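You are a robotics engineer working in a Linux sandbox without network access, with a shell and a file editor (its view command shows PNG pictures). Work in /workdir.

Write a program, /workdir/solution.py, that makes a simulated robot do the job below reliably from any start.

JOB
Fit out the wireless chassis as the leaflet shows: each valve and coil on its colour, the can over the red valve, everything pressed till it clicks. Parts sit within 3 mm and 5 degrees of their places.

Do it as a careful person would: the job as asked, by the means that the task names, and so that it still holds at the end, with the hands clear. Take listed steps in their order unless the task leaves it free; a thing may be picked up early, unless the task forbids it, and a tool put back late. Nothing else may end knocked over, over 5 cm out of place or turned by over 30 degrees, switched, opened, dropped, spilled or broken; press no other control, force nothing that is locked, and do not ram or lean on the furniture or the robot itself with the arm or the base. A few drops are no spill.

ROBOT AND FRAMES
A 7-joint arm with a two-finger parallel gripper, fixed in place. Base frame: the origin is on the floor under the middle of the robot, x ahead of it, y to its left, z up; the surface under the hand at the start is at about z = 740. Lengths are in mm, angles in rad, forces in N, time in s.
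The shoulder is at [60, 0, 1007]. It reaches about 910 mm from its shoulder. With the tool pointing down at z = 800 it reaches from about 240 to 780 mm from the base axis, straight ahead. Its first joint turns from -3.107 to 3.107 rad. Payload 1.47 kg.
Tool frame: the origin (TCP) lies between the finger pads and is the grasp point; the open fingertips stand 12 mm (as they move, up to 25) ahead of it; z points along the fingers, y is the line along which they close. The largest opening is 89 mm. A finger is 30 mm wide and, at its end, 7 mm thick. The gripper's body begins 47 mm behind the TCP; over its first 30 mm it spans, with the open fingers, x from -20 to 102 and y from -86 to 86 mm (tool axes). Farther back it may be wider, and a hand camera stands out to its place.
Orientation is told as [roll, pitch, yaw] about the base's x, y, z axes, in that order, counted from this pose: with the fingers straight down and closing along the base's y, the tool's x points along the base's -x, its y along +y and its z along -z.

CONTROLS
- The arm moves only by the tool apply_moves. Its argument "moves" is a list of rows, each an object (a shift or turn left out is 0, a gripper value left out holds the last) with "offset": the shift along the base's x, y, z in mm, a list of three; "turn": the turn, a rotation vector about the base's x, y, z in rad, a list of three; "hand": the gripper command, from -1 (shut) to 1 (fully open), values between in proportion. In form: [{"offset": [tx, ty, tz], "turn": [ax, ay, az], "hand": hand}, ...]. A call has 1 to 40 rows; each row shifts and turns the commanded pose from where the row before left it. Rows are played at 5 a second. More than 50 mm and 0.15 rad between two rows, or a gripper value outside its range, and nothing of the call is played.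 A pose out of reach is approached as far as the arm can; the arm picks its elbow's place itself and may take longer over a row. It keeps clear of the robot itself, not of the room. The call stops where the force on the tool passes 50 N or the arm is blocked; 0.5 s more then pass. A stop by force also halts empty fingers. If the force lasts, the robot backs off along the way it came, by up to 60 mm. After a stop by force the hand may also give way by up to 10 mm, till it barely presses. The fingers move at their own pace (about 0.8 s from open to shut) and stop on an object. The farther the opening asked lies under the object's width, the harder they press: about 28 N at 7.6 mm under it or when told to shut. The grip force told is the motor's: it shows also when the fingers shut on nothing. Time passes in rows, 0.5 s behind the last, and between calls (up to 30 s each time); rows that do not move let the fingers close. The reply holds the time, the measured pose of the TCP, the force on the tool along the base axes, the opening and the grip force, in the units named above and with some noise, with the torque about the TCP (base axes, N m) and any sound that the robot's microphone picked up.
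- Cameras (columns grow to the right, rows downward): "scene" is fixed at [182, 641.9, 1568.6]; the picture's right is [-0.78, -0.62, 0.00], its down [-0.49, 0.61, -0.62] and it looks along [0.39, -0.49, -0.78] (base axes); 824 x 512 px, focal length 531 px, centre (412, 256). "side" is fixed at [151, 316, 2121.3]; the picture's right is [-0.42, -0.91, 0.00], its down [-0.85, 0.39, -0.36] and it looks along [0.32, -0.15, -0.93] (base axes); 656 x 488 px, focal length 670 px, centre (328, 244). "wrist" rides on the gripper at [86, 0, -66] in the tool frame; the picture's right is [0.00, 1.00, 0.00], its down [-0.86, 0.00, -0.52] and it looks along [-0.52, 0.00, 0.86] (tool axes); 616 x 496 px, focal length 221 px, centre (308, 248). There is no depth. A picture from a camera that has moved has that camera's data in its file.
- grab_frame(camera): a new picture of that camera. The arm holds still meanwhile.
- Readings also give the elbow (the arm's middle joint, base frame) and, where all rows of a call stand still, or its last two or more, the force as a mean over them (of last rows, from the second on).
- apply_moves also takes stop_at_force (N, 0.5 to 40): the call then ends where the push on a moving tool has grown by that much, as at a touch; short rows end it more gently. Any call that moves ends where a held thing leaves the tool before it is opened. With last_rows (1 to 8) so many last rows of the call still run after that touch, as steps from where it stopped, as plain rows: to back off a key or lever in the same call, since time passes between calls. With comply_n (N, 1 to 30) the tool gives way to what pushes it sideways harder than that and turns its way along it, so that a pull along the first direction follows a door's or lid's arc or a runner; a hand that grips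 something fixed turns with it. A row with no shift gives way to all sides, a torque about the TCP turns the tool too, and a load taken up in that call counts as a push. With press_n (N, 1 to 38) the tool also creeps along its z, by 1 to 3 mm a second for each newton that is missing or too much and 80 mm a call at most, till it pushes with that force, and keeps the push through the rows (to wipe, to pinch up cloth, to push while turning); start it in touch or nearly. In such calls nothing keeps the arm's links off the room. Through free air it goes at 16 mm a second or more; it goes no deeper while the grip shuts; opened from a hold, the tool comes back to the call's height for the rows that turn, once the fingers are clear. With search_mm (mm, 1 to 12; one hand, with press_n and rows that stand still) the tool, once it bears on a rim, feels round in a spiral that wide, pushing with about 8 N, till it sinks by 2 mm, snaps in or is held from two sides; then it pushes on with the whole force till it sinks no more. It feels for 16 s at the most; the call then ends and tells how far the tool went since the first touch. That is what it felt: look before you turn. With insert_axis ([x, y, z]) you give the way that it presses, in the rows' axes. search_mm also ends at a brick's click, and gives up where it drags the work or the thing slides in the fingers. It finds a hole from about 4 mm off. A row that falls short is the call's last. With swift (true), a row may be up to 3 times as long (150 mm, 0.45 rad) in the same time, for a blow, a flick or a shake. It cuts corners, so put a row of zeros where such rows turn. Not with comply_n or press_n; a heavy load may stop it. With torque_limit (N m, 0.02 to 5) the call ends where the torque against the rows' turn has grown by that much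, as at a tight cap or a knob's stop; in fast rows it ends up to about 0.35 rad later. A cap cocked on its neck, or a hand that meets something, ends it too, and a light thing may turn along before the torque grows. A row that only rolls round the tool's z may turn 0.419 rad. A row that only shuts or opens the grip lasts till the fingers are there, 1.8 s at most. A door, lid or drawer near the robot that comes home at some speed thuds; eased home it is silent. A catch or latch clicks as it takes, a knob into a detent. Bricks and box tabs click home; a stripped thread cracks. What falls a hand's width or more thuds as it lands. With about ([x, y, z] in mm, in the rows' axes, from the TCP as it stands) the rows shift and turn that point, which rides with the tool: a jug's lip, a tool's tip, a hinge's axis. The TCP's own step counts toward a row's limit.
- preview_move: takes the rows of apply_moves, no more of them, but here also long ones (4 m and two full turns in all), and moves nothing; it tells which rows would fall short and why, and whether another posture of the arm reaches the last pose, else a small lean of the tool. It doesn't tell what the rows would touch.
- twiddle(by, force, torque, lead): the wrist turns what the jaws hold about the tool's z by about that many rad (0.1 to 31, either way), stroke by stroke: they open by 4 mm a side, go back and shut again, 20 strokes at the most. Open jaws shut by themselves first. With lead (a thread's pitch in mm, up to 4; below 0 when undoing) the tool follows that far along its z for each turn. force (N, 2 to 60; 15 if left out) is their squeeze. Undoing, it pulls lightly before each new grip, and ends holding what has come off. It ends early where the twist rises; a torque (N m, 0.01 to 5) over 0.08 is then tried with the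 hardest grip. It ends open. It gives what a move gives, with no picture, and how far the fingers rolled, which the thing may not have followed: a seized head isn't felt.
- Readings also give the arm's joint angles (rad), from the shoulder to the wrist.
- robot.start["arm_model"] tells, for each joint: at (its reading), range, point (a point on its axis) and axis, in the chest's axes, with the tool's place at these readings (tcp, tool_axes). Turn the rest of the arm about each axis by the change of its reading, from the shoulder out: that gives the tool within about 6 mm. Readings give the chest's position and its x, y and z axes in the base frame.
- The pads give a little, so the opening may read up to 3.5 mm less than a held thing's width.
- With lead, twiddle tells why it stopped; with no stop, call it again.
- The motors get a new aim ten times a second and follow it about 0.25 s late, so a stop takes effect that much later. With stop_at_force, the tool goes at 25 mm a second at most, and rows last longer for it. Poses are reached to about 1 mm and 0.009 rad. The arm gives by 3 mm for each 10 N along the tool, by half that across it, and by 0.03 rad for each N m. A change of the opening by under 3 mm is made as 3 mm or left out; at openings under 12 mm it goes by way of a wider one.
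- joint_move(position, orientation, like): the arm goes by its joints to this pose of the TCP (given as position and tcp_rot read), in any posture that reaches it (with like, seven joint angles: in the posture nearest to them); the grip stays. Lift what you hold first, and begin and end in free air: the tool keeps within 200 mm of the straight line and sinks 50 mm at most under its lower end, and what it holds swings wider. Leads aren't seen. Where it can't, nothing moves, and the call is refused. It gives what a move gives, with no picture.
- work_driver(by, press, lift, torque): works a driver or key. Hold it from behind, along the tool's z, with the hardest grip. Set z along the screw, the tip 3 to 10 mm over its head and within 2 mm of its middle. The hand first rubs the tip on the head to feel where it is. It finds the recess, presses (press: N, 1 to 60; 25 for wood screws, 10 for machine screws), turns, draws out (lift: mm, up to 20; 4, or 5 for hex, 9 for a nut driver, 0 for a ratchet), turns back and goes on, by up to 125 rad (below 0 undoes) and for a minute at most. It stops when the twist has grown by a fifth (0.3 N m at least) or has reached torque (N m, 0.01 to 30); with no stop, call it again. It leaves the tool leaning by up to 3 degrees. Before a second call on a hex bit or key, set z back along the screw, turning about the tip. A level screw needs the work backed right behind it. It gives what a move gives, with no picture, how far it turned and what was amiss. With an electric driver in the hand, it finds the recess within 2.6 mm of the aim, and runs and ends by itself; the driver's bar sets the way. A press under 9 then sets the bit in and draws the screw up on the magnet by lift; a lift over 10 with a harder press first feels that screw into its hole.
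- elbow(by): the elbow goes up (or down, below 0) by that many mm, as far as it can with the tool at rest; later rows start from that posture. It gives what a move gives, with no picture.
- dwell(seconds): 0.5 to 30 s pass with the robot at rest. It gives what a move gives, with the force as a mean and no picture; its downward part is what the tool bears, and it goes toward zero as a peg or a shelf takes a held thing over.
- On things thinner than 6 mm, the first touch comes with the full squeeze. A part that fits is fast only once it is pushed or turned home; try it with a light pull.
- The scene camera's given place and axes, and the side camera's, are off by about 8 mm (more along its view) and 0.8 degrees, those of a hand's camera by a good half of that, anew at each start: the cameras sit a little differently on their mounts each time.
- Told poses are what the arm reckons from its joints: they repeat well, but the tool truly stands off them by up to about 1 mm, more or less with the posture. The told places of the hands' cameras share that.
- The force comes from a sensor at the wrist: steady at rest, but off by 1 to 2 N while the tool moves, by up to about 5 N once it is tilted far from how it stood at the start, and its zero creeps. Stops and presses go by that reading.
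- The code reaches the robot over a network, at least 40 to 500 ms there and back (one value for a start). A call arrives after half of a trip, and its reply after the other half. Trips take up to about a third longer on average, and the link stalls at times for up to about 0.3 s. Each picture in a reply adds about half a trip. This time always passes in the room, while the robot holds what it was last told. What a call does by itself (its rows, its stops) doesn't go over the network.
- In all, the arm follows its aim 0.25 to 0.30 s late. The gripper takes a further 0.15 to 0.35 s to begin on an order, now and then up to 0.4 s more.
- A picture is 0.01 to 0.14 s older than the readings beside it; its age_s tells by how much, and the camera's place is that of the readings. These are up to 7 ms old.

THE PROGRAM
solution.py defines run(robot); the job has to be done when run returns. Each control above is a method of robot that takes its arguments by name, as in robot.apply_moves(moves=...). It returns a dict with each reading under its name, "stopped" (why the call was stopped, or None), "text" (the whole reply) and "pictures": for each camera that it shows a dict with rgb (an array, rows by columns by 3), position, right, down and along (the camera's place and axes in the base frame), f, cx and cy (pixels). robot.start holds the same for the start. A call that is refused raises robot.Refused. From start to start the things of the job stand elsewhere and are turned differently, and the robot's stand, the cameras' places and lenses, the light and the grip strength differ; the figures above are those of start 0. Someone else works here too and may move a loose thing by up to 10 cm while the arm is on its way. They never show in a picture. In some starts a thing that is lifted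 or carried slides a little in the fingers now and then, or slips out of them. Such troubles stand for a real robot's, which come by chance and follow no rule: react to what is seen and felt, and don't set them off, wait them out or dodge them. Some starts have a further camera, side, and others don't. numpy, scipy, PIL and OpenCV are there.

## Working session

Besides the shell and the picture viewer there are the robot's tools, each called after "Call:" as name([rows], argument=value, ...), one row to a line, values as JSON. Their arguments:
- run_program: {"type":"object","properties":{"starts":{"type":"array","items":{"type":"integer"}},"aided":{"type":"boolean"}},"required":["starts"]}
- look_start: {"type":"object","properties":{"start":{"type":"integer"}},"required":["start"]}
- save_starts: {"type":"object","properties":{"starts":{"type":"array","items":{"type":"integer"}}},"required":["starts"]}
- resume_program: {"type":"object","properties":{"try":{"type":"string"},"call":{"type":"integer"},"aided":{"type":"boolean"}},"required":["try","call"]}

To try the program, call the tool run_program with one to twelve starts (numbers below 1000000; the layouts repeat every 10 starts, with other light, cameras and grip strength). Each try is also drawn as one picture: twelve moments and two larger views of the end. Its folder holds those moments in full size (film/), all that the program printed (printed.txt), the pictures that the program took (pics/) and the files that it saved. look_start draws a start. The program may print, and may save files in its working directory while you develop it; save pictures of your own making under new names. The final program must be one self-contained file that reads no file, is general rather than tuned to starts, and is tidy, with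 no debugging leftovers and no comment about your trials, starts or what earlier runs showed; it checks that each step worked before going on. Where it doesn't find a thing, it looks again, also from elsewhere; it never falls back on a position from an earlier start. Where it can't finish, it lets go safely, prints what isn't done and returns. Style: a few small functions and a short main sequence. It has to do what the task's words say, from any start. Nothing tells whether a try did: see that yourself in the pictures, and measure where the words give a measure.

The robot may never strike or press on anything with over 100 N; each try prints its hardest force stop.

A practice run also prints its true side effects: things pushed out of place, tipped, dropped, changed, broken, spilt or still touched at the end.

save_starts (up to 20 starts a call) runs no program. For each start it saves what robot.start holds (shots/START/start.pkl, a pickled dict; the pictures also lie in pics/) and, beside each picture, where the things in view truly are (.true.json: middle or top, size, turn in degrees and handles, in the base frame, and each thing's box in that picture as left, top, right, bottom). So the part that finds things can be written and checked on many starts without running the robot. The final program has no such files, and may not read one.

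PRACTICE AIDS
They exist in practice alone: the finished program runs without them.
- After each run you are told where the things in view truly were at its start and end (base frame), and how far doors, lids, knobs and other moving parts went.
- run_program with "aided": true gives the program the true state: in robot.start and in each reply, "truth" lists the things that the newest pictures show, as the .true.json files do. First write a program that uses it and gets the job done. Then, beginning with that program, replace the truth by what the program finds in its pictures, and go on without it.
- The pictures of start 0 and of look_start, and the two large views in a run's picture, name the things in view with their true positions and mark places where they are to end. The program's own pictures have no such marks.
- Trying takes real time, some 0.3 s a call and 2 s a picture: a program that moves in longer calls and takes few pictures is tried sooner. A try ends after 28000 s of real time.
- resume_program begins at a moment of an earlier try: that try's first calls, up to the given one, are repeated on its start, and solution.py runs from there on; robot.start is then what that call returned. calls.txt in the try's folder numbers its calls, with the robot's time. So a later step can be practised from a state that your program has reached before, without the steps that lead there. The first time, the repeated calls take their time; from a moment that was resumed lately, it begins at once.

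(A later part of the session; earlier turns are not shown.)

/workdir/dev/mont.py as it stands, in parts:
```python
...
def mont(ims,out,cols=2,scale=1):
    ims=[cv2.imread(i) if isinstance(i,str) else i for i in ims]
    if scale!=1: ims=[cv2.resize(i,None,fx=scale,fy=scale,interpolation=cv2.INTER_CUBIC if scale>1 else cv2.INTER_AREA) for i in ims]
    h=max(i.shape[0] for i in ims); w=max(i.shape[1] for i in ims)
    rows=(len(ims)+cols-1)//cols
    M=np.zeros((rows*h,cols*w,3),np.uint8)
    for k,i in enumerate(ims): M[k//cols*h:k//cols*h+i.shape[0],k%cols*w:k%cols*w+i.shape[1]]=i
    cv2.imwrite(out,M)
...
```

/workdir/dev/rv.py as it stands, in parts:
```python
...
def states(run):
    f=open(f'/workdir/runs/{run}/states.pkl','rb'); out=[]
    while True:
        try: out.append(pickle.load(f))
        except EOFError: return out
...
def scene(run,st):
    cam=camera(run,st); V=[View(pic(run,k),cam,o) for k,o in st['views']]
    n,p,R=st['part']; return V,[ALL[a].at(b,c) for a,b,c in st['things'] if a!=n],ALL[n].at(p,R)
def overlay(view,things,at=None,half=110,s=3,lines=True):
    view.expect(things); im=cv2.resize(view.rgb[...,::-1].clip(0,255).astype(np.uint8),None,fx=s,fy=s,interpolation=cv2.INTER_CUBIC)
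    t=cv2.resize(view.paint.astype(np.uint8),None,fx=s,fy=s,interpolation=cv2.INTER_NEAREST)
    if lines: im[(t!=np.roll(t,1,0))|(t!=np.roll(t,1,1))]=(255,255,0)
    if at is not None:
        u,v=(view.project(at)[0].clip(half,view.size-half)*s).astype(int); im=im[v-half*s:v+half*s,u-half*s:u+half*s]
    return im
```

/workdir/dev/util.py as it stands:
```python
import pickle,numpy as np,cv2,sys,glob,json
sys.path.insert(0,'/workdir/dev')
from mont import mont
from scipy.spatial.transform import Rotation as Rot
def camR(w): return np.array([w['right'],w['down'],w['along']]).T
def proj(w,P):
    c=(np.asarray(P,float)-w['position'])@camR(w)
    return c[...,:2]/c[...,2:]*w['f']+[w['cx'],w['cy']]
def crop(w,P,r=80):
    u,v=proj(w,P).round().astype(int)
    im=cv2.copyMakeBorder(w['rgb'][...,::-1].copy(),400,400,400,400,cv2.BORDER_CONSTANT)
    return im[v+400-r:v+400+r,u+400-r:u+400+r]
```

```bash
cd /workdir && ls runs/010_start2; grep -n "large valve" runs/010_start2/log.txt | tail -30; echo; grep -h "before grasp" runs/010_start*/log.txt | awk '{print $4,$5,$6, $(NF-12), $0}' | sed 's/  */ /g' | grep -E "valve|can" | grep -E "large|slim|can" | cut -c1-200 | awk '{$1="";$2="";$3="";$4="";print}' | head -50
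```

```text
calls.txt
film
film.png
log.txt
pics
printed.txt
solution.py
states.pkl
483: 931 SETBACK the large valve has moved
484: 935    near {'large valve': np.float32(2.4)}
485: 935      flip large valve 1.50 228 116
486: 935   look24 large valve [ 448.7 -131.6  785. ] tilt 0 az 0 q 2.5 px 5296 edges 0.43 | err [-0.3  0.4  0. ] tilt 0
487: 936 large valve seat
489: 939   before grasp large valve [ 450.3 -133.   785. ] tilt 0 az 0 q 4.1 px 3408 edges 0.33 | err [ 1.3 -1.   0. ] tilt 0
490: 939 SETBACK the large valve has moved
492: 943      flip large valve 1.94 254 121
493: 943   look24 large valve [ 448.7 -131.8  785. ] tilt 0 az 0 q 2.7 px 5298 edges 0.47 | err [-0.3  0.2  0. ] tilt 0
494: 944 large valve seat
496: 948   before grasp large valve [ 450.5 -133.8  785. ] tilt 0 az 0 q 3.6 px 3392 edges 0.34 | err [ 1.5 -1.8  0. ] tilt 0
497: 948 SETBACK the large valve has moved
499: 952      flip large valve 1.46 229 139
500: 952   look24 large valve [ 448.6 -131.7  785. ] tilt 0 az 0 q 2.5 px 5291 edges 0.43 | err [-0.4  0.3  0. ] tilt 0
501: 952 large valve seat
503: 956   before grasp large valve [ 450.5 -133.5  785. ] tilt 0 az 0 q 4.0 px 3378 edges 0.31 | err [ 1.5 -1.5  0. ] tilt 0
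504: 956 SETBACK the large valve has moved
505: 960    near {'large valve': np.float32(2.1)}
506: 960      flip large valve 0.87 220 172
507: 960   look24 large valve [ 448.8 -131.6  785. ] tilt 0 az 0 q 2.2 px 5296 edges 0.41 | err [-0.2  0.4  0. ] tilt 0
508: 961 large valve seat
510: 965   before grasp large valve [ 450.1 -133.2  785. ] tilt 0 az 0 q 3.9 px 3365 edges 0.37 | err [ 1.1 -1.2  0. ] tilt 0
511: 965 SETBACK the large valve has moved
512: 968    near {'large valve': np.float32(2.4)}
513: 969      flip large valve 1.44 225 134
514: 969   look24 large valve [ 448.6 -131.7  785. ] tilt 0 az 0 q 2.4 px 5296 edges 0.42 | err [-0.4  0.3  0. ] tilt 0
515: 969 large valve seat
517: 973   before grasp large valve [ 450.7 -133.2  785. ] tilt 0 az 0 q 3.7 px 3370 edges 0.38 | err [ 1.7 -1.2  0. ] tilt 0
518: 973 SETBACK the large valve has moved
561:1069 END ['large valve']

    680 before grasp slim valve [ 600.5 -247.7 756.9] tilt 100 az -7 q 5.1 px 4022 edges 0.64 | err [-1.5 -0.7 -2.1] tilt 99
    710 before grasp slim valve [ 320. -407.2 754.9] tilt 90 az -179 q 4.6 px 3001 edges 0.51 | err [-1. -0.2 0.9] tilt 90
    738 before grasp slim valve [ 290.8 -440.3 782. ] tilt 0 az 0 q 2.9 px 3160 edges 0.55 | err [ 0.8 -0.3 -0. ] tilt 0
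    789 before grasp large valve [ 733. -139.8 759.6] tilt 83 az 99 q 5.0 px 3238 edges 0.77 | err [-0. -0.8 0.6] tilt 82
    820 before grasp large valve [ 652.8 -202. 785. ] tilt 0 az 0 q 4.1 px 3829 edges 0.44 | err [ 1.8 -2. 0. ] tilt 0
    897 before grasp can [596.9 434.4 760.5] tilt 86 az 169 q 5.4 px 6387 edges 0.64 | err [ 0.9 -1.6 -1.5] tilt 90
    928 before grasp can [470.3 340.7 777. ] tilt 0 az 0 q 1.6 px 6001 edges 0.58 | err [ 0.3 -0.3 -0. ] tilt 0
    775 before grasp slim valve [ 705.2 -382.5 756. ] tilt 90 az -79 q 5.3 px 3621 edges 0.66 | err [-0.8 0.5 2. ] tilt 90
    803 before grasp slim valve [ 387.4 -367.5 756.2] tilt 89 az -180 q 4.9 px 2832 edges 0.74 | err [-2.6 0.5 2.2] tilt 90
    836 before grasp slim valve [ 391.1 -399.8 782. ] tilt 0 az 0 q 3.5 px 2808 edges 0.63 | err [0.1 0.2 0. ] tilt 0
    894 before grasp large valve [ 501.9 -147.4 760.5] tilt 82 az 155 q 3.5 px 3388 edges 0.64 | err [-2.1 0.6 1.5] tilt 82
    921 before grasp large valve [ 450.8 -133.3 785. ] tilt 0 az 0 q 3.8 px 3400 edges 0.34 | err [ 1.8 -1.3 0. ] tilt 0
    931 before grasp large valve [ 449.8 -133. 785. ] tilt 0 az 0 q 4.0 px 3420 edges 0.33 | err [ 0.8 -1. 0. ] tilt 0
    939 before grasp large valve [ 450.3 -133. 785. ] tilt 0 az 0 q 4.1 px 3408 edges 0.33 | err [ 1.3 -1. 0. ] tilt 0
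    948 before grasp large valve [ 450.5 -133.8 785. ] tilt 0 az 0 q 3.6 px 3392 edges 0.34 | err [ 1.5 -1.8 0. ] tilt 0
    956 before grasp large valve [ 450.5 -133.5 785. ] tilt 0 az 0 q 4.0 px 3378 edges 0.31 | err [ 1.5 -1.5 0. ] tilt 0
    965 before grasp large valve [ 450.1 -133.2 785. ] tilt 0 az 0 q 3.9 px 3365 edges 0.37 | err [ 1.1 -1.2 0. ] tilt 0
    973 before grasp large valve [ 450.7 -133.2 785. ] tilt 0 az 0 q 3.7 px 3370 edges 0.38 | err [ 1.7 -1.2 0. ] tilt 0
    1007 before grasp can [267.1 292.5 761.7] tilt 91 az -84 q 4.6 px 5736 edges 0.48 | err [-0.9 0.5 -0.3] tilt 90
    1039 before grasp can [300.5 321. 777. ] tilt 0 az 0 q 1.8 px 5375 edges 0.64 | err [ 0.5 1. -0. ] tilt 0
    862 before grasp slim valve [ 404.7 -321.9 756.6] tilt 90 az -3 q 4.7 px 3131 edges 0.65 | err [1.7 0.1 2.6] tilt 90
    895 before grasp slim valve [ 332. -359.6 782. ] tilt 0 az 0 q 3.8 px 3206 edges 0.52 | err [ 1. -0.6 0. ] tilt 0
    946 before grasp large valve [ 712.6 -242.4 758.6] tilt 84 az -87 q 4.7 px 3369 edges 0.59 | err [-0.4 0.6 -0.4] tilt 82
    979 before grasp large valve [ 333.2 -457.1 785. ] tilt 0 az 0 q 4.1 px 3828 edges 0.28 | err [ 1.2 -3.1 0. ] tilt 0
    990 before grasp large valve [ 333.1 -455.7 785. ] tilt 0 az 0 q 4.0 px 3835 edges 0.38 | err [ 1.1 -1.7 0. ] tilt 0
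    1001 before grasp large valve [ 333.7 -456.9 785. ] tilt 0 az 0 q 4.0 px 3798 edges 0.35 | err [ 1.7 -2.9 0. ] tilt 0
    1012 before grasp large valve [ 333. -455.7 785. ] tilt 0 az 0 q 4.2 px 3870 edges 0.40 | err [ 1. -1.7 0. ] tilt 0
    1022 before grasp large valve [ 332.6 -455.7 785. ] tilt 0 az 0 q 4.4 px 3883 edges 0.44 | err [ 0.6 -1.7 0. ] tilt 0
    1090 before grasp can [801.1 332.3 761.8] tilt 90 az -30 q 5.3 px 6479 edges 0.85 | err [-1.9 0.3 -0.2] tilt 90
    1122 before grasp can [602.5 332.7 758.2] tilt 88 az -60 q 4.4 px 6130 edges 0.52 | err [-1.5 1.7 -3.8] tilt 90
    1157 before grasp can [598.7 330.4 777. ] tilt 0 az 0 q 1.8 px 6060 edges 0.69 | err [-1.3 1.4 -0. ] tilt 0
    854 before grasp slim valve [714.3 -97.2 755.9] tilt 89 az 166 q 4.8 px 2874 edges 0.75 | err [-2.7 -0.2 1.9] tilt 90
    887 before grasp slim valve [660.8 -50.2 782. ] tilt 0 az 0 q 3.9 px 3205 edges 0.60 | err [-0.2 -1.2 0. ] tilt 0
    946 before grasp large valve [ 428.5 -182.9 760.2] tilt 82 az 156 q 3.9 px 3702 edges 0.69 | err [-1.5 0.1 1.2] tilt 82
    978 before grasp large valve [ 328.5 -348.2 785. ] tilt 0 az 0 q 1.9 px 3851 edges 0.35 | err [-2.5 0.8 0. ] tilt 0
    987 before grasp large valve [ 328.4 -348. 785. ] tilt 0 az 0 q 1.6 px 3884 edges 0.39 | err [-2.6 1. 0. ] tilt 0
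    997 before grasp large valve [ 328.5 -348.1 785. ] tilt 0 az 0 q 1.7 px 3863 edges 0.40 | err [-2.5 0.9 -0. ] tilt 0
    1007 before grasp large valve [ 328.3 -348.3 785. ] tilt 0 az 0 q 1.8 px 3865 edges 0.39 | err [-2.7 0.7 0. ] tilt 0
    1016 before grasp large valve [ 328.8 -348.6 785. ] tilt 0 az 0 q 1.7 px 3884 edges 0.40 | err [-2.2 0.4 0. ] tilt 0
    1026 before grasp large valve [ 328.2 -348.4 785. ] tilt 0 az 0 q 1.9 px 3875 edges 0.37 | err [-2.8 0.6 0. ] tilt 0
    1036 before grasp large valve [ 328.4 -348.5 785. ] tilt 0 az 0 q 1.9 px 3844 edges 0.38 | err [-2.6 0.5 0. ] tilt 0
    1053 before grasp can [613.5 570.6 760. ] tilt 90 az 36 q 5.6 px 6440 edges 0.66 | err [-1.5 -1.4 -2. ] tilt 90
    1087 before grasp can [416.3 400.7 761.2] tilt 86 az -90 q 4.6 px 6554 edges 0.54 | err [-0.7 0.7 -0.8] tilt 90
    1123 before grasp can [390.7 369.6 777. ] tilt 0 az 0 q 1.7 px 6158 edges 0.69 | err [0.7 0.6 0. ] tilt 0
    859 before grasp slim valve [704.1 73.5 751.9] tilt 93 az -68 q 4.3 px 2984 edges 0.59 | err [ 0.1 2.5 -2.1] tilt 90
    893 before grasp slim valve [661. 119.9 782. ] tilt 0 az 0 q 3.0 px 3341 edges 0.41 | err [ 2. -0.1 0. ] tilt 0
    939 before grasp large valve [ 439.3 -239.3 758.8] tilt 83 az 114 q 4.6 px 3677 edges 0.52 | err [ 1.3 -1.3 -0.2] tilt 82
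    967 before grasp large valve [ 357.1 -242.9 785. ] tilt 0 az 0 q 1.9 px 3965 edges 0.37 | err [-0.9 0.1 0. ] tilt 0
    977 before grasp large valve [ 356.7 -242.8 785. ] tilt 0 az 0 q 1.9 px 3917 edges 0.35 | err [-1.3 0.2 0. ] tilt 0
    986 before grasp large valve [ 357.4 -243.2 785. ] tilt 0 az 0 q 1.8 px 3989 edges 0.34 | err [-0.6 -0.2 0. ] tilt 0
```

```bash
cd /workdir && sed -n '1,60p' runs/010_start3/log.txt | cut -c1-190 | grep -v survey | tail -42
```

```text
  98      flip grey valve 1.43 586 322
  99      flip slim valve 2.21 447 301
 100      flip gold valve 2.12 462 285
 101      flip orange coil 0.50 548 434
 102      flip red valve 2.08 433 232
 102      flip small knob 0.09 318 324
 103      flip other small knob -0.06 285 262
 118    near {}
 118      flip large knob 0.07 235 280
 118   look24 large knob [739.1 124.2 750. ] tilt 0 az 0 q 7.4 px 3567 edges 0.62 | err [0.1 0.2 0. ] tilt 0
 118 large knob seat
 124    near {}
 124   before grasp large knob [739.2 122.7 750. ] tilt 0 az 0 q 8.1 px 2096 edges 0.76 | err [ 0.2 -1.3  0. ] tilt 0
 127    at grasp [ 0.6 -0.5  0.4] [ 0.1 -0.2  0. ] slant 0 spare 18
 129    closed 36.4 [-0.1 -0.1  0.3] 27.8
 129     held large knob [739.2 124.2 750. ] tilt 0 az -165 q 7.4 px 3567 edges 0.62 | err [0.2 0.2 0. ] tilt 0
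 129      misjudged [-1.1 -0.9 -1.2]
 131    low path 14 top 74.0
 132    reply stopped in row 8: the held thing left the tool 
 132    slip at [670.  75. 829.] 0.0
 132 SETBACK the large knob slipped out of the fingers
 149      flip large knob 0.02 419 415
 153    near {}
 154      flip large knob 0.00 246 250
 154   look24 large knob [654.7  99.6 758.7] tilt 90 az 32 q 6.9 px 2844 edges 0.63 | err [-0.3  0.6  0.7] tilt 90
 156 large knob lay
 161    near {'other small knob': np.float32(1.9)}
 161   before grasp large knob [656.6 100.8 761.4] tilt 92 az 33 q 4.9 px 2207 edges 0.77 | err [1.6 1.8 3.4] tilt 90
 164    at grasp [-0.1  0.3 -0.7] [ 0.4 -0.3  0.4] slant 70 spare 18
 165    closed 36.4 [ 0.2 -0.2  0.6] 28.0
 166     held large knob [654.7  99.6 758.7] tilt 90 az 33 q 6.9 px 2844 edges 0.63 | err [-0.3 -0.4  0.7] tilt 90
 166      misjudged [ 1.  -0.2 -2.6]
 168    low path 25 top 66.0
 175   in hand large knob [418.9 329.4 777.7] tilt 89 az 180 q 6.0 px 4850 edges 0.78 | err [-1.1 -0.6  0.7] tilt 90
 175      slid [ 0.7 -0.6 -1.2] 0.9 36.4
 175    near {}
 179    reply stopped in row 12: touch 
 179    touched [0. 0. 1.] [-0.4  0.4  1.1]
 186    near {}
 187      flip large knob 0.01 250 246
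 187   look24 large knob [420.5 325.  758.4] tilt 91 az 180 q 7.6 px 3047 edges 0.66 | err [-0.5  0.   0.4] tilt 90
 188 large knob stand
```

```bash
cd /workdir && sed -n '61,110p' runs/010_start3/log.txt | cut -c1-170; grep -h "did not close" -B6 runs/010_start*/log.txt | cut -c1-170
```

```text
 191    near {}
 191   before grasp large knob [416.8 324.5 761.5] tilt 89 az -179 q 8.0 px 2044 edges 0.87 | err [-4.2 -0.5  3.5] tilt 90
 194    at grasp [ 0.1  0.4 -0.5] [0.  1.2 1.1] slant 58 spare 18
 196    closed 36.4 [0.  1.4 1.1] 27.5
 197     held large knob [420.5 325.6 758.4] tilt 91 az 180 q 7.6 px 3047 edges 0.66 | err [-0.5 -0.4  0.4] tilt 89
 197      misjudged [ 0.5 -0.4 -3.2]
 199    low path 23 top 11.0
 206    posture differs [ 0.52  1.01  0.    1.2   0.46  1.85 -2.71] [ 0.267  1.059  0.417  1.211  0.183  1.784 -2.531]
 207   in hand large knob [389.2 329.6 768.4] tilt 0 az 89 q 7.5 px 4274 edges 0.97 | err [-0.8 -0.4  1.4] tilt 180
 207      slid [ 1.4  0.  -0. ] 0.1 36.4
 207    near {}
 211    reply stopped in row 12: touch 
 211    touched [0.4 0.9 2. ] [ 1.6 -0.7  0.7]
 218    near {}
 219      flip large knob 0.00 113 218
 219   look24 large knob [390.6 330.6 750. ] tilt 0 az 0 q 6.9 px 3492 edges 0.30 | err [-0.4 -0.4  0. ] tilt 180
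 219      flip large knob 0.00 114 218
 219   look130 large knob [390.6 330.6 750. ] tilt 0 az 0 q 6.9 px 3490 edges 0.30 | err [-0.4 -0.4  0. ] tilt 180
 238      flip large knob 0.04 209 245
 238   survey large knob [391.  331.3 750. ] tilt 0 az 0 q 6.0 px 1647 edges 0.58 | err [-0.   0.3  0. ] tilt 180
 243    near {}
 243      flip large knob 0.02 198 145
 243   look24 large knob [391.  329.6 750. ] tilt 180 az -90 q 7.6 px 3562 edges 0.45 | err [ 0.  -1.4  0. ] tilt 180
 244 large knob None
 244 SETBACK there is no way to take hold of the large knob
 250    near {}
 250      flip large knob 0.06 211 122
 250   look24 large knob [390.7 329.7 750. ] tilt 180 az -90 q 7.0 px 3695 edges 0.47 | err [-0.3 -1.3  0. ] tilt 180
 252 large knob None
 252 SETBACK there is no way to take hold of the large knob
 259    near {}
 259      flip large knob 0.03 227 139
 259   look24 large knob [390.8 330.  750. ] tilt 180 az -90 q 6.9 px 3682 edges 0.50 | err [-0.2 -1.   0. ] tilt 180
 261 large knob None
 261 SETBACK there is no way to take hold of the large knob
 266    near {}
 266      flip large knob 0.05 228 112
 266   look24 large knob [390.8 330.  750. ] tilt 180 az -90 q 7.1 px 3668 edges 0.51 | err [-0.2 -1.   0. ] tilt 180
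 267 large knob None
 267 SETBACK there is no way to take hold of the large knob
 272    near {}
 272      flip large knob 0.03 238 137
 272   look24 large knob [390.8 329.9 750. ] tilt 180 az -90 q 7.1 px 3674 edges 0.53 | err [-0.2 -1.1  0. ] tilt 180
 274 large knob None
 274 SETBACK there is no way to take hold of the large knob
 280    near {}
 280      flip small knob 0.17 130 159
 280   look24 small knob [718.8  36.  750. ] tilt 0 az 0 q 4.6 px 2153 edges 0.44 | err [-0.2 -1.   0. ] tilt 0
 281 small knob seat
 287    near {}
 115   look24 large knob [573.9 313.3 750. ] tilt 0 az 0 q 7.6 px 3590 edges 0.75 | err [-0.1  0.3 -0. ] tilt 0
 115 large knob seat
 120    near {}
 121   before grasp large knob [574.8 313.  750. ] tilt 0 az 0 q 8.2 px 1941 edges 0.83 | err [ 0.8 -0.   0. ] tilt 0
 124    at grasp [0.7 0.2 0.4] [-0.1  0.   0.4] slant 0 spare 18
 125    closed 0.0 [-0.1 -0.1  0.3] 20.3
 127 SETBACK the fingers did not close on the large knob as they should
--
 257   look24 other small knob [424.2 352.9 750. ] tilt 0 az 0 q 4.2 px 2099 edges 0.89 | err [-0.8 -0.1 -0. ] tilt 0
 257 other small knob seat
 261    near {}
 261   before grasp other small knob [424.6 352.8 750. ] tilt 0 az 0 q 4.7 px 1263 edges 0.82 | err [-0.4 -0.2 -0. ] tilt 0
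 267    at grasp [-0.9  1.   0.1] [ 0.  -0.2  0.3] slant 0 spare 18
 269    closed 0.0 [ 0.2 -0.3  0. ] 22.7
 272 SETBACK the fingers did not close on the other small knob as they should
--
 703   look24 red valve [ 730.5 -315.5  755.6] tilt 91 az -54 q 5.0 px 5803 edges 0.88 | err [ 0.5 -0.5  0.6] tilt 90
 704 red valve lay
 708    near {}
 708   before grasp red valve [ 731.2 -316.   755.9] tilt 91 az -54 q 4.5 px 3534 edges 0.86 | err [ 1.2 -1.   0.9] tilt 90
 711    at grasp [-0.3 -0.1 -0.5] [ 0.5 -0.4  0.6] slant -100 spare 18
 712    closed 0.0 [ 0.5 -0.1  0.7] 17.4
 714 SETBACK the fingers did not close on the red valve as they should
```

```bash
cd /workdir && grep -h "did not close" -A9 runs/010_start*/log.txt | cut -c1-170; grep -i -E "moved|someone" runs/010_start2/*.txt | head
```

```text
 127 SETBACK the fingers did not close on the large knob as they should
 131    near {'large knob': np.float32(-9.4)}
 132      flip large knob -0.03 144 145
 132   look24 large knob [526.6 346.3 755.1] tilt 103 az 43 q 6.8 px 4375 edges 0.30 | err [0.6 1.3 5.1] tilt 0
 132      flip large knob 0.16 289 299
 132   look130 large knob [525.7 346.1 750. ] tilt 0 az 0 q 7.0 px 4824 edges 0.65 | err [-0.3  1.1  0. ] tilt 0
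 135    near {}
 136      flip large knob 0.19 271 229
 136   look24 large knob [525.4 345.8 750. ] tilt 0 az 0 q 7.6 px 3665 edges 0.71 | err [-0.6  0.8 -0. ] tilt 0
 136 large knob seat
--
 272 SETBACK the fingers did not close on the other small knob as they should
 277    near {'other small knob': np.float32(-6.5)}
 277      flip other small knob 0.02 0 0
 277   look24 other small knob [454.5 376.9 748. ] tilt 102 az -83 q -6.0 px 1494 edges 0.00 | err [-60.5 -17.1  -2. ] tilt 0
 277      flip other small knob 0.27 210 182
 277   look130 other small knob [514.8 392.9 750. ] tilt 0 az 0 q 4.4 px 1860 edges 0.78 | err [-0.2 -1.1 -0. ] tilt 0
 281    near {}
 282      flip other small knob 0.21 239 193
 282   look24 other small knob [514.4 392.9 750. ] tilt 0 az 0 q 4.8 px 2035 edges 0.84 | err [-0.6 -1.1 -0. ] tilt 0
 282 other small knob seat
--
 714 SETBACK the fingers did not close on the red valve as they should
 720    near {'red valve': np.float32(-8.9)}
 720      flip red valve 1.27 181 89
 720   look24 red valve [ 733.5 -367.5  758.4] tilt 79 az 130 q 1.1 px 4846 edges 0.30 | err [-11.5  14.5   3.4] tilt 90
 720      flip red valve 1.87 424 177
 720   look130 red valve [ 746.1 -383.4  755. ] tilt 90 az -56 q 4.7 px 4787 edges 0.75 | err [ 1.1 -1.4 -0. ] tilt 90
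 724    near {}
 724      flip red valve 1.76 524 202
 724   look24 red valve [ 746.  -382.5  755.4] tilt 91 az -56 q 4.8 px 5814 edges 0.81 | err [ 1.  -0.5  0.4] tilt 90
 725 red valve lay
runs/010_start2/log.txt: 139 SETBACK the can has moved
runs/010_start2/log.txt: 374    refused [0.805 0.105 0.054 2.384 1.19  0.424 1.36 ] [ 0.81  0.28  0.    2.74 -0.26 -0.83  0.04] it found no way there; nothing moved
runs/010_start2/log.txt: 375    refused [0.805 0.105 0.054 2.384 1.19  0.424 1.36 ] [ 0.99  0.29  0.    2.72 -0.06 -0.82  0.01] it found no way there; nothing moved
runs/010_start2/log.txt: 921 SETBACK the large valve has moved
runs/010_start2/log.txt: 931 SETBACK the large valve has moved
runs/010_start2/log.txt: 939 SETBACK the large valve has moved
runs/010_start2/log.txt: 948 SETBACK the large valve has moved
runs/010_start2/log.txt: 956 SETBACK the large valve has moved
runs/010_start2/log.txt: 965 SETBACK the large valve has moved
runs/010_start2/log.txt: 973 SETBACK the large valve has moved
```

```bash
cd /workdir && grep -n "the can has moved" -B8 -A10 runs/010_start7/log.txt | cut -c1-170; tail -22 runs/010_start7/log.txt | cut -c1-200
```

```text
89- 246      flip other small knob 0.19 245 224
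90- 246   look24 other small knob [390.7 274.5 750. ] tilt 0 az 0 q 4.3 px 2018 edges 0.86 | err [0.7 0.5 0. ] tilt 0
91- 246 other small knob seat
92- 255    near {'can': np.float32(-0.3)}
93- 255      flip can -0.11 55 129
94- 255   look24 can [420.4 228.4 762.1] tilt 63 az 47 q 2.9 px 7764 edges 0.29 | err [-23.6 -10.6   1.1] tilt 90
95- 255      flip can -0.22 219 268
96- 255   look130 can [445.1 240.9 761.8] tilt 90 az -16 q 5.6 px 6506 edges 0.85 | err [1.1 1.9 0.8] tilt 90
97: 255 SETBACK the can has moved
98- 260    near {}
99- 261      flip other small knob 0.24 248 228
100- 261   look24 other small knob [390.  275.5 750. ] tilt 0 az 0 q 4.7 px 2113 edges 0.85 | err [-0.   1.5  0. ] tilt 0
101- 261 other small knob seat
102- 265    near {}
103- 265   before grasp other small knob [389.1 275.3 750. ] tilt 0 az 0 q 4.2 px 1074 edges 0.86 | err [-0.9  1.3  0. ] tilt 0
104- 270    at grasp [-0.5 -0.  -0.7] [-0.4 -0.8  0.1] slant 0 spare 18
105- 271    closed 26.9 [-0.3 -0.7  0.3] 27.7
106- 272     held other small knob [390.  275.5 750. ] tilt 0 az -120 q 4.7 px 2113 edges 0.85 | err [-1.   0.5  0. ] tilt 0
107- 272      misjudged [-0.6 -0.2 -0.3]
--
199- 487    low path 23 top 14.0
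200- 495   in hand green coil [570.2 362.  773.6] tilt 89 az -90 q 1.9 px 5372 edges 0.71 | err [-0.8  1.   1.6] tilt 90
201- 495      slid [-1.2  0.7 -0.2] 0.7 29.7
202- 495    near {'can': np.float32(-0.9)}
203- 495      flip can 3.71 31 32
204- 495   look24 can [443.1 219.8 753.3] tilt 89 az -101 q -0.4 px 782 edges 0.38 | err [ -0.9 -19.2  -7.7] tilt 90
205- 496      flip can -0.11 197 243
206- 496   look130 can [573.4 345.  759.1] tilt 86 az 161 q 0.4 px 10745 edges 0.45 | err [129.4 106.   -1.9] tilt 90
207: 496 SETBACK the can has moved
208- 496 SETBACK the arm found no way there
209- 496    low path 6 top 15.0
210- 501   in hand green coil [569.9 359.9 773.4] tilt 90 az -90 q 2.3 px 5350 edges 0.71 | err [-0.1  0.9  1.4] tilt 90
211- 501      slid [-0.2 -0.5  0.3] -0.0 29.7
212- 501    near {}
213- 505    reply stopped in row 12: touch 
214- 505    touched [0.5 0.4 0.8] [-0.2 -0.7  0.6]
215- 514    near {}
216- 514      flip green coil 0.25 486 338
217- 514   look24 green coil [568.1 360.9 756. ] tilt 90 az -90 q 5.2 px 4902 edges 0.75 | err [0.1 0.9 1. ] tilt 90
 777    route None
 777    route None
 777    route None
 777    route None
 777    route None
 777    route None
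 777    route None
 777    route None
 777    route None
 777    route None
 777    route None
 777    route None
 777    route None
 777    route None
 777    route None
 777    route None
 777    route None
 777    route None
 777    route None
 777    route None
 777    route None
 777    route None
```

```bash
cd /workdir && grep -n "route None" runs/010_start7/log.txt | head -1; sed -n '290,345p' runs/010_start7/log.txt | cut -c1-200 | grep -v "route None"; tail -8 runs/010_start7/calls.txt | cut -c1-250
```

```text
334: 771    route None
 683      slid [-1.   0.5  0.5] -0.6 29.9
 683    off [0.9 1.5 1.3] 
 691    reply stopped in row 13: touch 
 691    touched [-0.1 -0.9 -0.6] [ 0.4 -0.8 -0.1]
 694    reply  {'heard': 'snap'}
 694    top 24 [ 2.3 -0.6  0.2] [-6.4 -1.1 23.5] [-4.33, -0.93, 18.41] snap
 695   SEATED grey valve snap
 696   after grey valve [451.7 -13.9 825.1] tilt 0 az 0 q 2.3 px 1555 edges 0.71 | err [-1.3  0.1  0.1] tilt 0
 696   model grey valve [452.  -13.6 825.3] tilt 0 az 0 q 1.7 px 5984 edges 0.57 | err [-1.   0.4  0.3] tilt 0
 702    near {'red valve': np.float32(1.7)}
 703      flip gold valve 2.22 481 243
 703   look24 gold valve [ 708.7 -401.6  757.3] tilt 87 az 34 q 5.2 px 5763 edges 0.66 | err [-0.3  1.4  2.3] tilt 90
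 704 gold valve lay
 709    near {}
 709   before grasp gold valve [ 708.2 -403.3  755.4] tilt 90 az 33 q 5.1 px 3084 edges 0.71 | err [-0.8 -0.3  0.4] tilt 90
 713    at grasp [0.1 0.3 0.3] [ 0.9 -0.4  0.4] slant 120 spare 18
 715    closed 29.9 [ 0.8 -0.3  0.6] 27.6
 715     held gold valve [ 708.9 -401.9  757.3] tilt 87 az 34 q 5.2 px 5763 edges 0.66 | err [0.9 0.1 2.3] tilt 90
 715      misjudged [-2.5 -0.2  0.7]
 718    low path 27 top 42.0
 725   in hand gold valve [ 330.8 -419.4  773.4] tilt 91 az 90 q 5.0 px 6734 edges 0.69 | err [0.8 0.6 2.4] tilt 92
 725      slid [ 0.2  1.1 -0.2] -1.0 29.9
 725    near {}
 729    reply stopped in row 10: touch 
 729    touched [0.1 0.1 2.5] [ 1.1 -0.7  0. ]
 737    near {}
 737      flip gold valve 2.61 449 174
 737   look24 gold valve [ 327.6 -420.9  756. ] tilt 89 az 90 q 5.2 px 5204 edges 0.73 | err [-0.4  0.1  1. ] tilt 90
 739 gold valve stand
 742    near {}
 742   before grasp gold valve [ 328.  -421.3  756.4] tilt 89 az 90 q 5.4 px 2340 edges 0.74 | err [ 0.  -0.3  1.4] tilt 90
 746    at grasp [ 0.5 -0.5 -0.3] [-0.7 -0.5  0.2] slant 62 spare 18
 748    closed 30.4 [-0.9 -0.6  0.5] 27.8
 748     held gold valve [ 327.2 -420.9  756. ] tilt 89 az 90 q 5.2 px 5204 edges 0.73 | err [0.2 0.1 1. ] tilt 90
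 748      misjudged [-1.2  0.7 -0.5]
 750    route 3
 752    refused [-0.979  0.084 -0.002  2.409 -0.813  0.351 -1.827] [-1.12  0.37  0.    2.75 -0.07 -1.05  0.  ] it found no way there; nothing moved
 752    low path 23 top 81.0
 762    posture differs [-1.01  0.68 -0.    2.6   0.03 -1.22  0.01] [-1.756  0.922  0.782  2.585  0.15  -1.267 -0.648]
 763   in hand gold valve [ 330.3 -448.9  795.7] tilt 1 az -58 q 3.9 px 3741 edges 0.78 | err [ 0.3  1.1 -0.3] tilt 1
 763      slid [-0.8 -0.7  0.2] -1.1 30.4
 763    near {}
 767    reply stopped in row 13: touch 
 767    touched [ 0.2 -0.6  0.2] [-1.7  0.3  1.4]
368 771.2 s apply_moves
369 772.5 s apply_moves
370 772.8 s grab_frame
371 774.3 s apply_moves
372 777.8 s apply_moves
373 779.6 s apply_moves
374 781.9 s apply_moves
375 783.7 s apply_moves
```

View /workdir/runs/010_start7/film.png

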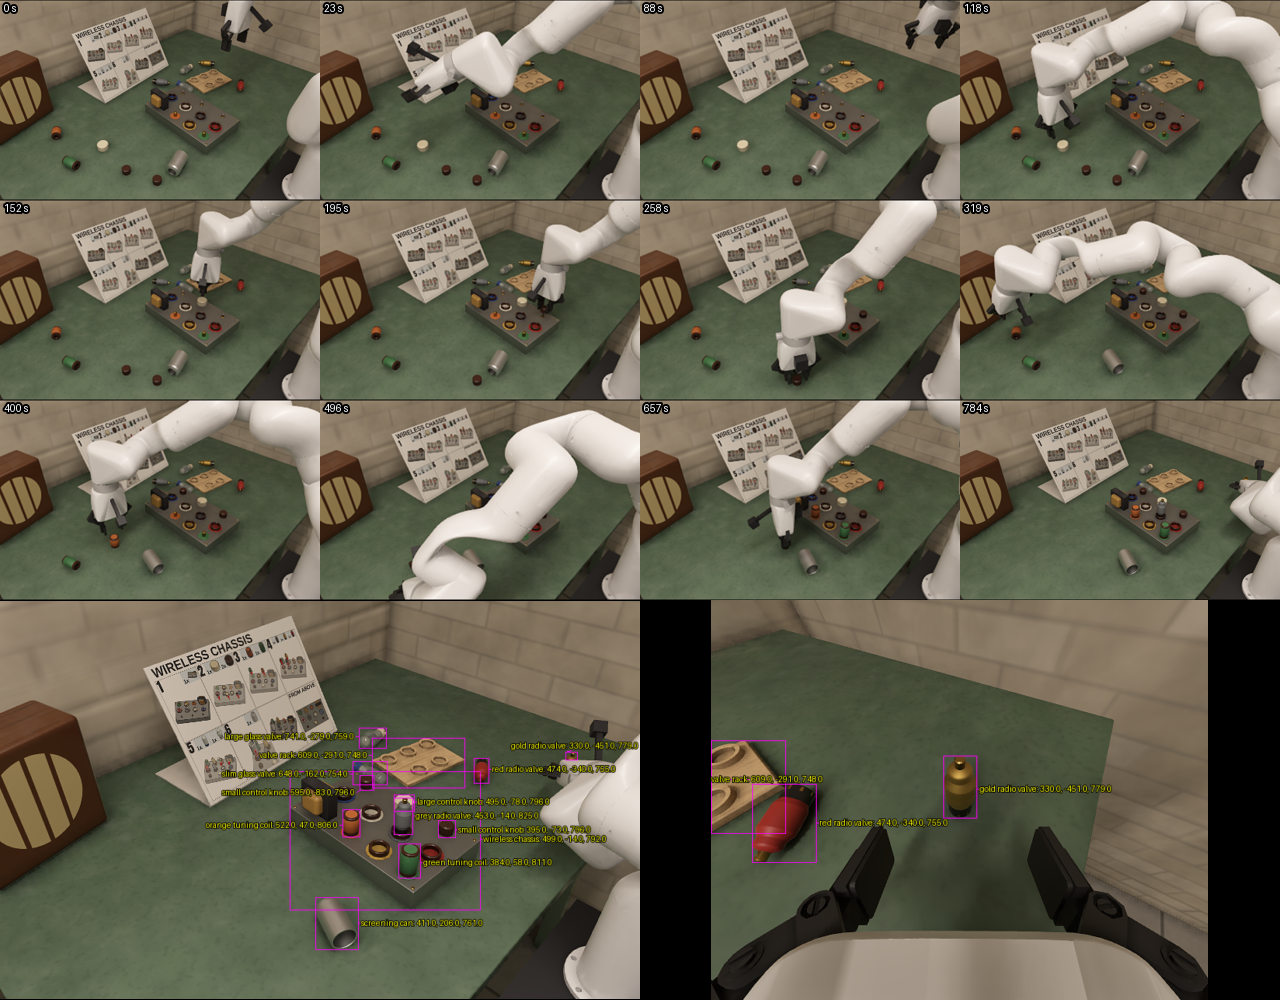

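```bash
cd /workdir && grep -h "reply" runs/010_start*/log.txt | grep -v "touch" | cut -c6-120 | sort | uniq -c | sort -rn | head; grep -n -i "50 N\|passed" -B7 -A5 runs/010_start3/log.txt | cut -c1-170; grep -n "the can has moved" -B6 runs/010_start2/log.txt | cut -c1-170;  grep -n "no way to take" -B5 -A6 runs/010_start0/log.txt | cut -c1-170
```

```text
     45    reply  {'stops so far': '1, the hardest at 50 N'}
     44    reply  {'heard': 'snap'}
      1    reply stopped in row 8: the held thing left the tool 
      1    reply stopped in row 4: the force on the tool passed its limit at 50 N (the readings are from after the stop) {'
      1    reply stopped in row 2: the held thing left the tool 
      1    reply stopped in row 11: the held thing left the tool 
499-1063    reply  {'the tool went since the first touch': [0.7, 0.8, -0.2]}
500-1063    pressed [0.4 1.7 0.5] [-2.   1.9  6.3] [-2.0, 1.16, 7.93] gap 23.0 rim
501-1064   in hand large valve [542.4  49.9 832. ] tilt 2 az -129 q 2.4 px 12745 edges 0.34 | err [ 0.4  2.9 -1. ] tilt 2
502-1064      slid [0. 0. 0.] 0.0 40.0
503-1064    off [0.4 1.7 0.5] 
504-1074    reply stopped in row 13: touch 
505-1074    touched [ 0.6 -0.  -0.7] [-0.5  0.9  0.8]
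506:1076    reply stopped in row 4: the force on the tool passed its limit at 50 N (the readings are from after the stop) {'heard': 'snap', 'stops so far': '1, the hardes
507-1076    top 24 [4.  0.3 0.2] [-0.2  1.2  0.5] [-1.11, 0.64, 11.1] snap
508:1077    reply  {'stops so far': '1, the hardest at 50 N'}
509-1077   SEATED large valve snap
510-1078   after large valve [541.3  48.1 833.5] tilt 5 az -97 q 1.1 px 2186 edges 0.68 | err [0.3 2.1 2.5] tilt 0
511-1078   model large valve [541.6  47.  831.2] tilt 0 az 0 q 2.5 px 12880 edges 0.40 | err [0.6 1.  0.2] tilt 0
512:1079    reply  {'stops so far': '1, the hardest at 50 N'}
513:1081    reply  {'stops so far': '1, the hardest at 50 N'}
514:1083    reply  {'stops so far': '1, the hardest at 50 N'}
515-1084    near {}
516-1084      flip can 0.08 484 466
517-1084   look24 can [801.4 331.9 762.6] tilt 90 az -30 q 5.2 px 10129 edges 0.72 | err [-1.6 -0.1  0.6] tilt 90
518-1086 can lay
519:1087    reply  {'stops so far': '1, the hardest at 50 N'}
520:1089    reply  {'stops so far': '1, the hardest at 50 N'}
521:1090    reply  {'stops so far': '1, the hardest at 50 N'}
522-1090    near {}
523-1090   before grasp can [801.1 332.3 761.8] tilt 90 az -30 q 5.3 px 6479 edges 0.85 | err [-1.9  0.3 -0.2] tilt 90
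524:1093    reply  {'stops so far': '1, the hardest at 50 N'}
525:1094    reply  {'stops so far': '1, the hardest at 50 N'}
526-1094    at grasp [0.5 0.1 0.2] [0.5 2.7 2.5] slant 150 spare 18
527:1096    reply  {'stops so far': '1, the hardest at 50 N'}
528-1096    closed 43.6 [0.6 2.6 2.4] 27.6
529-1097     held can [801.4 331.9 762.6] tilt 90 az -30 q 5.2 px 10129 edges 0.72 | err [-1.6  0.9  0.6] tilt 90
530-1097      misjudged [-2.6  0.3  0. ]
531:1098    reply  {'stops so far': '1, the hardest at 50 N'}
532-1098    low path 16 top 13.0
533:1103    reply  {'stops so far': '1, the hardest at 50 N'}
534-1103   in hand can [599.8 329.3 780.4] tilt 90 az -60 q 5.0 px 17135 edges 0.64 | err [-1.2  0.3  0.4] tilt 90
535-1103      slid [0.2 0.3 0.8] 0.3 43.6
536-1103    near {}
537:1105    reply  {'stops so far': '1, the hardest at 50 N'}
538:1108    reply stopped in row 13: touch {'stops so far': '1, the hardest at 50 N'}
539-1108    touched [ 0.4 -0.1  0.3] [0.4 2.  2.7]
540:1109    reply  {'stops so far': '1, the hardest at 50 N'}
541:1110    reply  {'stops so far': '1, the hardest at 50 N'}
542:1111    reply  {'stops so far': '1, the hardest at 50 N'}
543:1112    reply  {'stops so far': '1, the hardest at 50 N'}
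544:1113    reply  {'stops so far': '1, the hardest at 50 N'}
545-1114    near {}
546-1114      flip can 0.09 394 371
547-1114   look24 can [603.3 332.  762.1] tilt 90 az -60 q 5.1 px 10302 edges 0.54 | err [-0.7  1.   0.1] tilt 90
548-1116 can stand
549:1117    reply  {'stops so far': '1, the hardest at 50 N'}
550:1121    reply  {'stops so far': '1, the hardest at 50 N'}
551:1122    reply  {'stops so far': '1, the hardest at 50 N'}
552-1122    near {}
553-1122   before grasp can [602.5 332.7 758.2] tilt 88 az -60 q 4.4 px 6130 edges 0.52 | err [-1.5  1.7 -3.8] tilt 90
554:1124    reply  {'stops so far': '1, the hardest at 50 N'}
555:1125    reply  {'stops so far': '1, the hardest at 50 N'}
556-1125    at grasp [ 0.1 -0.  -0.1] [ 1.7  0.4 -0.7] slant -35 spare 18
557:1127    reply  {'stops so far': '1, the hardest at 50 N'}
558-1127    closed 42.8 [ 1.9  0.2 -0.7] 28.0
559-1128     held can [603.3 332.  762.1] tilt 90 az -61 q 5.1 px 10302 edges 0.54 | err [-0.7  1.   0.1] tilt 90
560-1128      misjudged [-3.   0.2  0. ]
561:1130    reply  {'stops so far': '1, the hardest at 50 N'}
562-1130    low path 19 top 12.0
563:1138    reply  {'stops so far': '1, the hardest at 50 N'}
564-1139   in hand can [601.5 332.2 793.6] tilt 1 az 37 q 3.1 px 13717 edges 0.52 | err [ 1.5  1.2 -2.4] tilt 1
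565-1139      slid [-1.5  0.3  2.1] 0.7 42.8
566-1139    near {}
567:1140    reply  {'stops so far': '1, the hardest at 50 N'}
568:1144    reply stopped in row 14: touch {'stops so far': '1, the hardest at 50 N'}
569-1144    touched [ 0.7 -0.4 -1.8] [0.1 1.7 1. ]
570:1145    reply  {'stops so far': '1, the hardest at 50 N'}
571:1146    reply  {'stops so far': '1, the hardest at 50 N'}
572:1147    reply  {'stops so far': '1, the hardest at 50 N'}
573:1148    reply  {'stops so far': '1, the hardest at 50 N'}
574:1150    reply  {'stops so far': '1, the hardest at 50 N'}
575-1150    near {'can': np.float32(1.7)}
576-1151      flip can 0.99 547 234
577-1151   look24 can [599.5 327.8 777. ] tilt 0 az 0 q 2.0 px 8776 edges 0.52 | err [-0.5 -1.2  0. ] tilt 0
578-1151 can seat
579:1153    reply  {'stops so far': '1, the hardest at 50 N'}
580:1155    reply  {'stops so far': '1, the hardest at 50 N'}
581:1156    reply  {'stops so far': '1, the hardest at 50 N'}
582-1156    near {'can': np.float32(1.3)}
583-1157   before grasp can [598.7 330.4 777. ] tilt 0 az 0 q 1.8 px 6060 edges 0.69 | err [-1.3  1.4 -0. ] tilt 0
584:1158    reply  {'stops so far': '1, the hardest at 50 N'}
585:1159    reply  {'stops so far': '1, the hardest at 50 N'}
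586-1159    at grasp [-0.1 -0.8 -1.1] [-0.1  0.8  0.6] slant 0 spare 18
587:1161    reply  {'stops so far': '1, the hardest at 50 N'}
588-1161    closed 43.2 [-0.1  0.6  0.6] 27.7
589-1162     held can [600.2 327.9 777. ] tilt 0 az -165 q 2.0 px 8776 edges 0.52 | err [ 0.2 -1.1  0. ] tilt 0
590-1162      misjudged [ 1.3  0.3 -1. ]
591:1163    reply  {'stops so far': '1, the hardest at 50 N'}
592-1163    low path 32 top 154.0
593:1169    reply  {'stops so far': '1, the hardest at 50 N'}
594-1170   in hand can [ 558.1 -102.7  917.5] tilt 5 az -142 q 2.5 px 11334 edges 0.68 | err [-0.9 -0.7  1.5] tilt 0
595-1170      slid [-0.1 -0.5 -1.7] -4.5 43.2
596-1170    chassis [0.  0.8 0. ] 313
597:1171    reply  {'stops so far': '1, the hardest at 50 N'}
598:1175    reply  {'stops so far': '1, the hardest at 50 N'}
599:1177    reply stopped in row 5: touch {'stops so far': '1, the hardest at 50 N'}
600-1177    touched [-0.9  0.2  8.7] [0.2 0.9 0.4]
601:1192    reply stopped in row 6: it sank and bears again, or is held from two sides {'the tool went since the first touch': [1.1, 0.2, -3.6], 'heard': 'snap', 'stops s
602-1192    pressed [1.  0.  0.1] [1.1 0.6 1.1] [0.02, 0.74, 8.35] gap 4.0 rim
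603-1193   in hand can [ 556.9 -101.9  825.5] tilt 4 az -140 q 3.7 px 15568 edges 0.53 | err [-0.1 -0.9  1.5] tilt 0
604-1193      slid [ 2.3  0.1 -2.6] -5.1 43.2
605-1193    off [-0.7 -1.3  2.9] snap
606:1194    reply  {'stops so far': '1, the hardest at 50 N'}
607:1196    reply  {'stops so far': '1, the hardest at 50 N'}
608-1196   SEATED can snap
609-1197   after can [559.6 -99.3 822.5] tilt 0 az 0 q 2.3 px 5742 edges 0.54 | err [ 2.6  1.7 -1.5] tilt 0
610-1197   model can [ 557.7 -100.6  822.6] tilt 0 az 0 q 3.7 px 15568 edges 0.53 | err [ 0.7  0.4 -1.4] tilt 0
611:1198    reply  {'stops so far': '1, the hardest at 50 N'}
612-1198 END ['large knob']
42- 136 large knob seat
43- 139    near {'can': np.float32(-0.3)}
44- 139      flip can 0.11 45 42
45- 139   look24 can [366.9 312.  764.9] tilt 86 az 139 q 0.3 px 1613 edges 0.35 | err [-7.1  8.   2.9] tilt 90
46- 139      flip can 0.02 65 49
47- 139   look130 can [388.2 316.5 764.5] tilt 97 az 92 q 0.0 px 7648 edges 0.22 | err [14.2 12.5  2.5] tilt 90
48: 139 SETBACK the can has moved
319- 662   model red valve [567.1 173.4 824.4] tilt 0 az 0 q 4.2 px 7745 edges 0.74 | err [ 1.1 -1.6 -0.6] tilt 0
320- 666    near {}
321- 666      flip slim valve 2.50 420 266
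322- 666   look24 slim valve [ 600.9 -248.   757.4] tilt 101 az -7 q 5.2 px 6613 edges 0.60 | err [-1.1 -1.  -1.6] tilt 99
323- 668 slim valve None
324: 668 SETBACK there is no way to take hold of the slim valve
325- 672    near {}
326- 673      flip slim valve 2.53 418 244
327- 673   look24 slim valve [ 601.3 -248.3  757.9] tilt 100 az -8 q 5.3 px 6605 edges 0.63 | err [-0.7 -1.3 -1.1] tilt 99
328- 674 slim valve lay
329- 680    near {}
330- 680   before grasp slim valve [ 600.5 -247.7  756.9] tilt 100 az -7 q 5.1 px 4022 edges 0.64 | err [-1.5 -0.7 -2.1] tilt 99
```

```bash
cd /workdir && cat dev/t6.py
```

```text
from t3 import *
class Fake:
    class Refused(Exception): pass
def fake_cell(i):
    s=pickle.load(open(f'/workdir/shots/{i}/start.pkl','rb')); r=Fake(); r.start=s; cell=Cell(r)
    L,cam,V=load(i); _,_,cam.error=pickle.load(open(f'data/cal{i}.pkl','rb')); cell.camera=cam; T=truths(L)
    fx,G=pickle.load(open(f'data/fit{i}.pkl','rb')); FX={t.name:t for t in (CHASSIS,RACK,LEAFLET,SPEAKER)}
    cell.fixtures['chassis']=CHASSIS.at(*fx['chassis'])
    for n in ('rack','leaflet','loudspeaker'):
        t=T[n][0]; cell.fixtures[n]=FX[n].at(t['centre'][:2]+[740],about(Z,np.radians(t['yaw'])))
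    for p in PARTS: cell.parts[p.name]=p.at(*G[p.name])
    return cell
if __name__=='__main__':
  for i in map(int,sys.argv[1:]):
    cell=fake_cell(i); o=f'{i}:'
    for p in PARTS:
        t=time.time(); part=cell.parts[p.name]
        if 'knob' in p.name: part=part.at(np.r_[part.p[:2],750],np.eye(3))
        opts,goal=plan(cell,part)
        if opts:
            b=opts[0]; h=in_tool(part,b['p'],b['R'],0); sl=np.degrees(np.arctan2(h.R[0,2],-h.R[2,2]))
            o+=f' {p.name[:8]} {goal} {sl:.0f} w{b["width"]:.0f} s{b["score"]:.1f} sp{b["spare"]} {time.time()-t:.0f}s |'
        else: o+=f' {p.name} FAIL {part.p.round()}|'
        cell.parts[p.name]=p.at(seat_pose(cell,p.name)[0],np.eye(3))
    print(o,flush=True)
```

```bash
cd /workdir && sed -i 's/"joints allow a turn about the tool.s z of"}/"joints allow a turn about the tool'"'"'s z of", "stops so far"}/' src/a3_dbg.py && cat > dev/k1.py <<'E'
from rv import *
run='010_start3'; S=[s for s in states(run) if 'knob' in s['part'][0] and s['tag']=='look']
ims=[]
for st in S[:8]+S[-2:]:
    V,things,part=scene(run,st)
    for v in V: ims.append(overlay(v,things+[part],part.p,half=32,s=3,lines=False))
mont(ims,'v/a.png',6,1)
E
cd dev && export OMP_NUM_THREADS=1 OPENBLAS_NUM_THREADS=1 && python3 k1.py
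```

```text
(no output)
```

View /workdir/dev/v/a.png

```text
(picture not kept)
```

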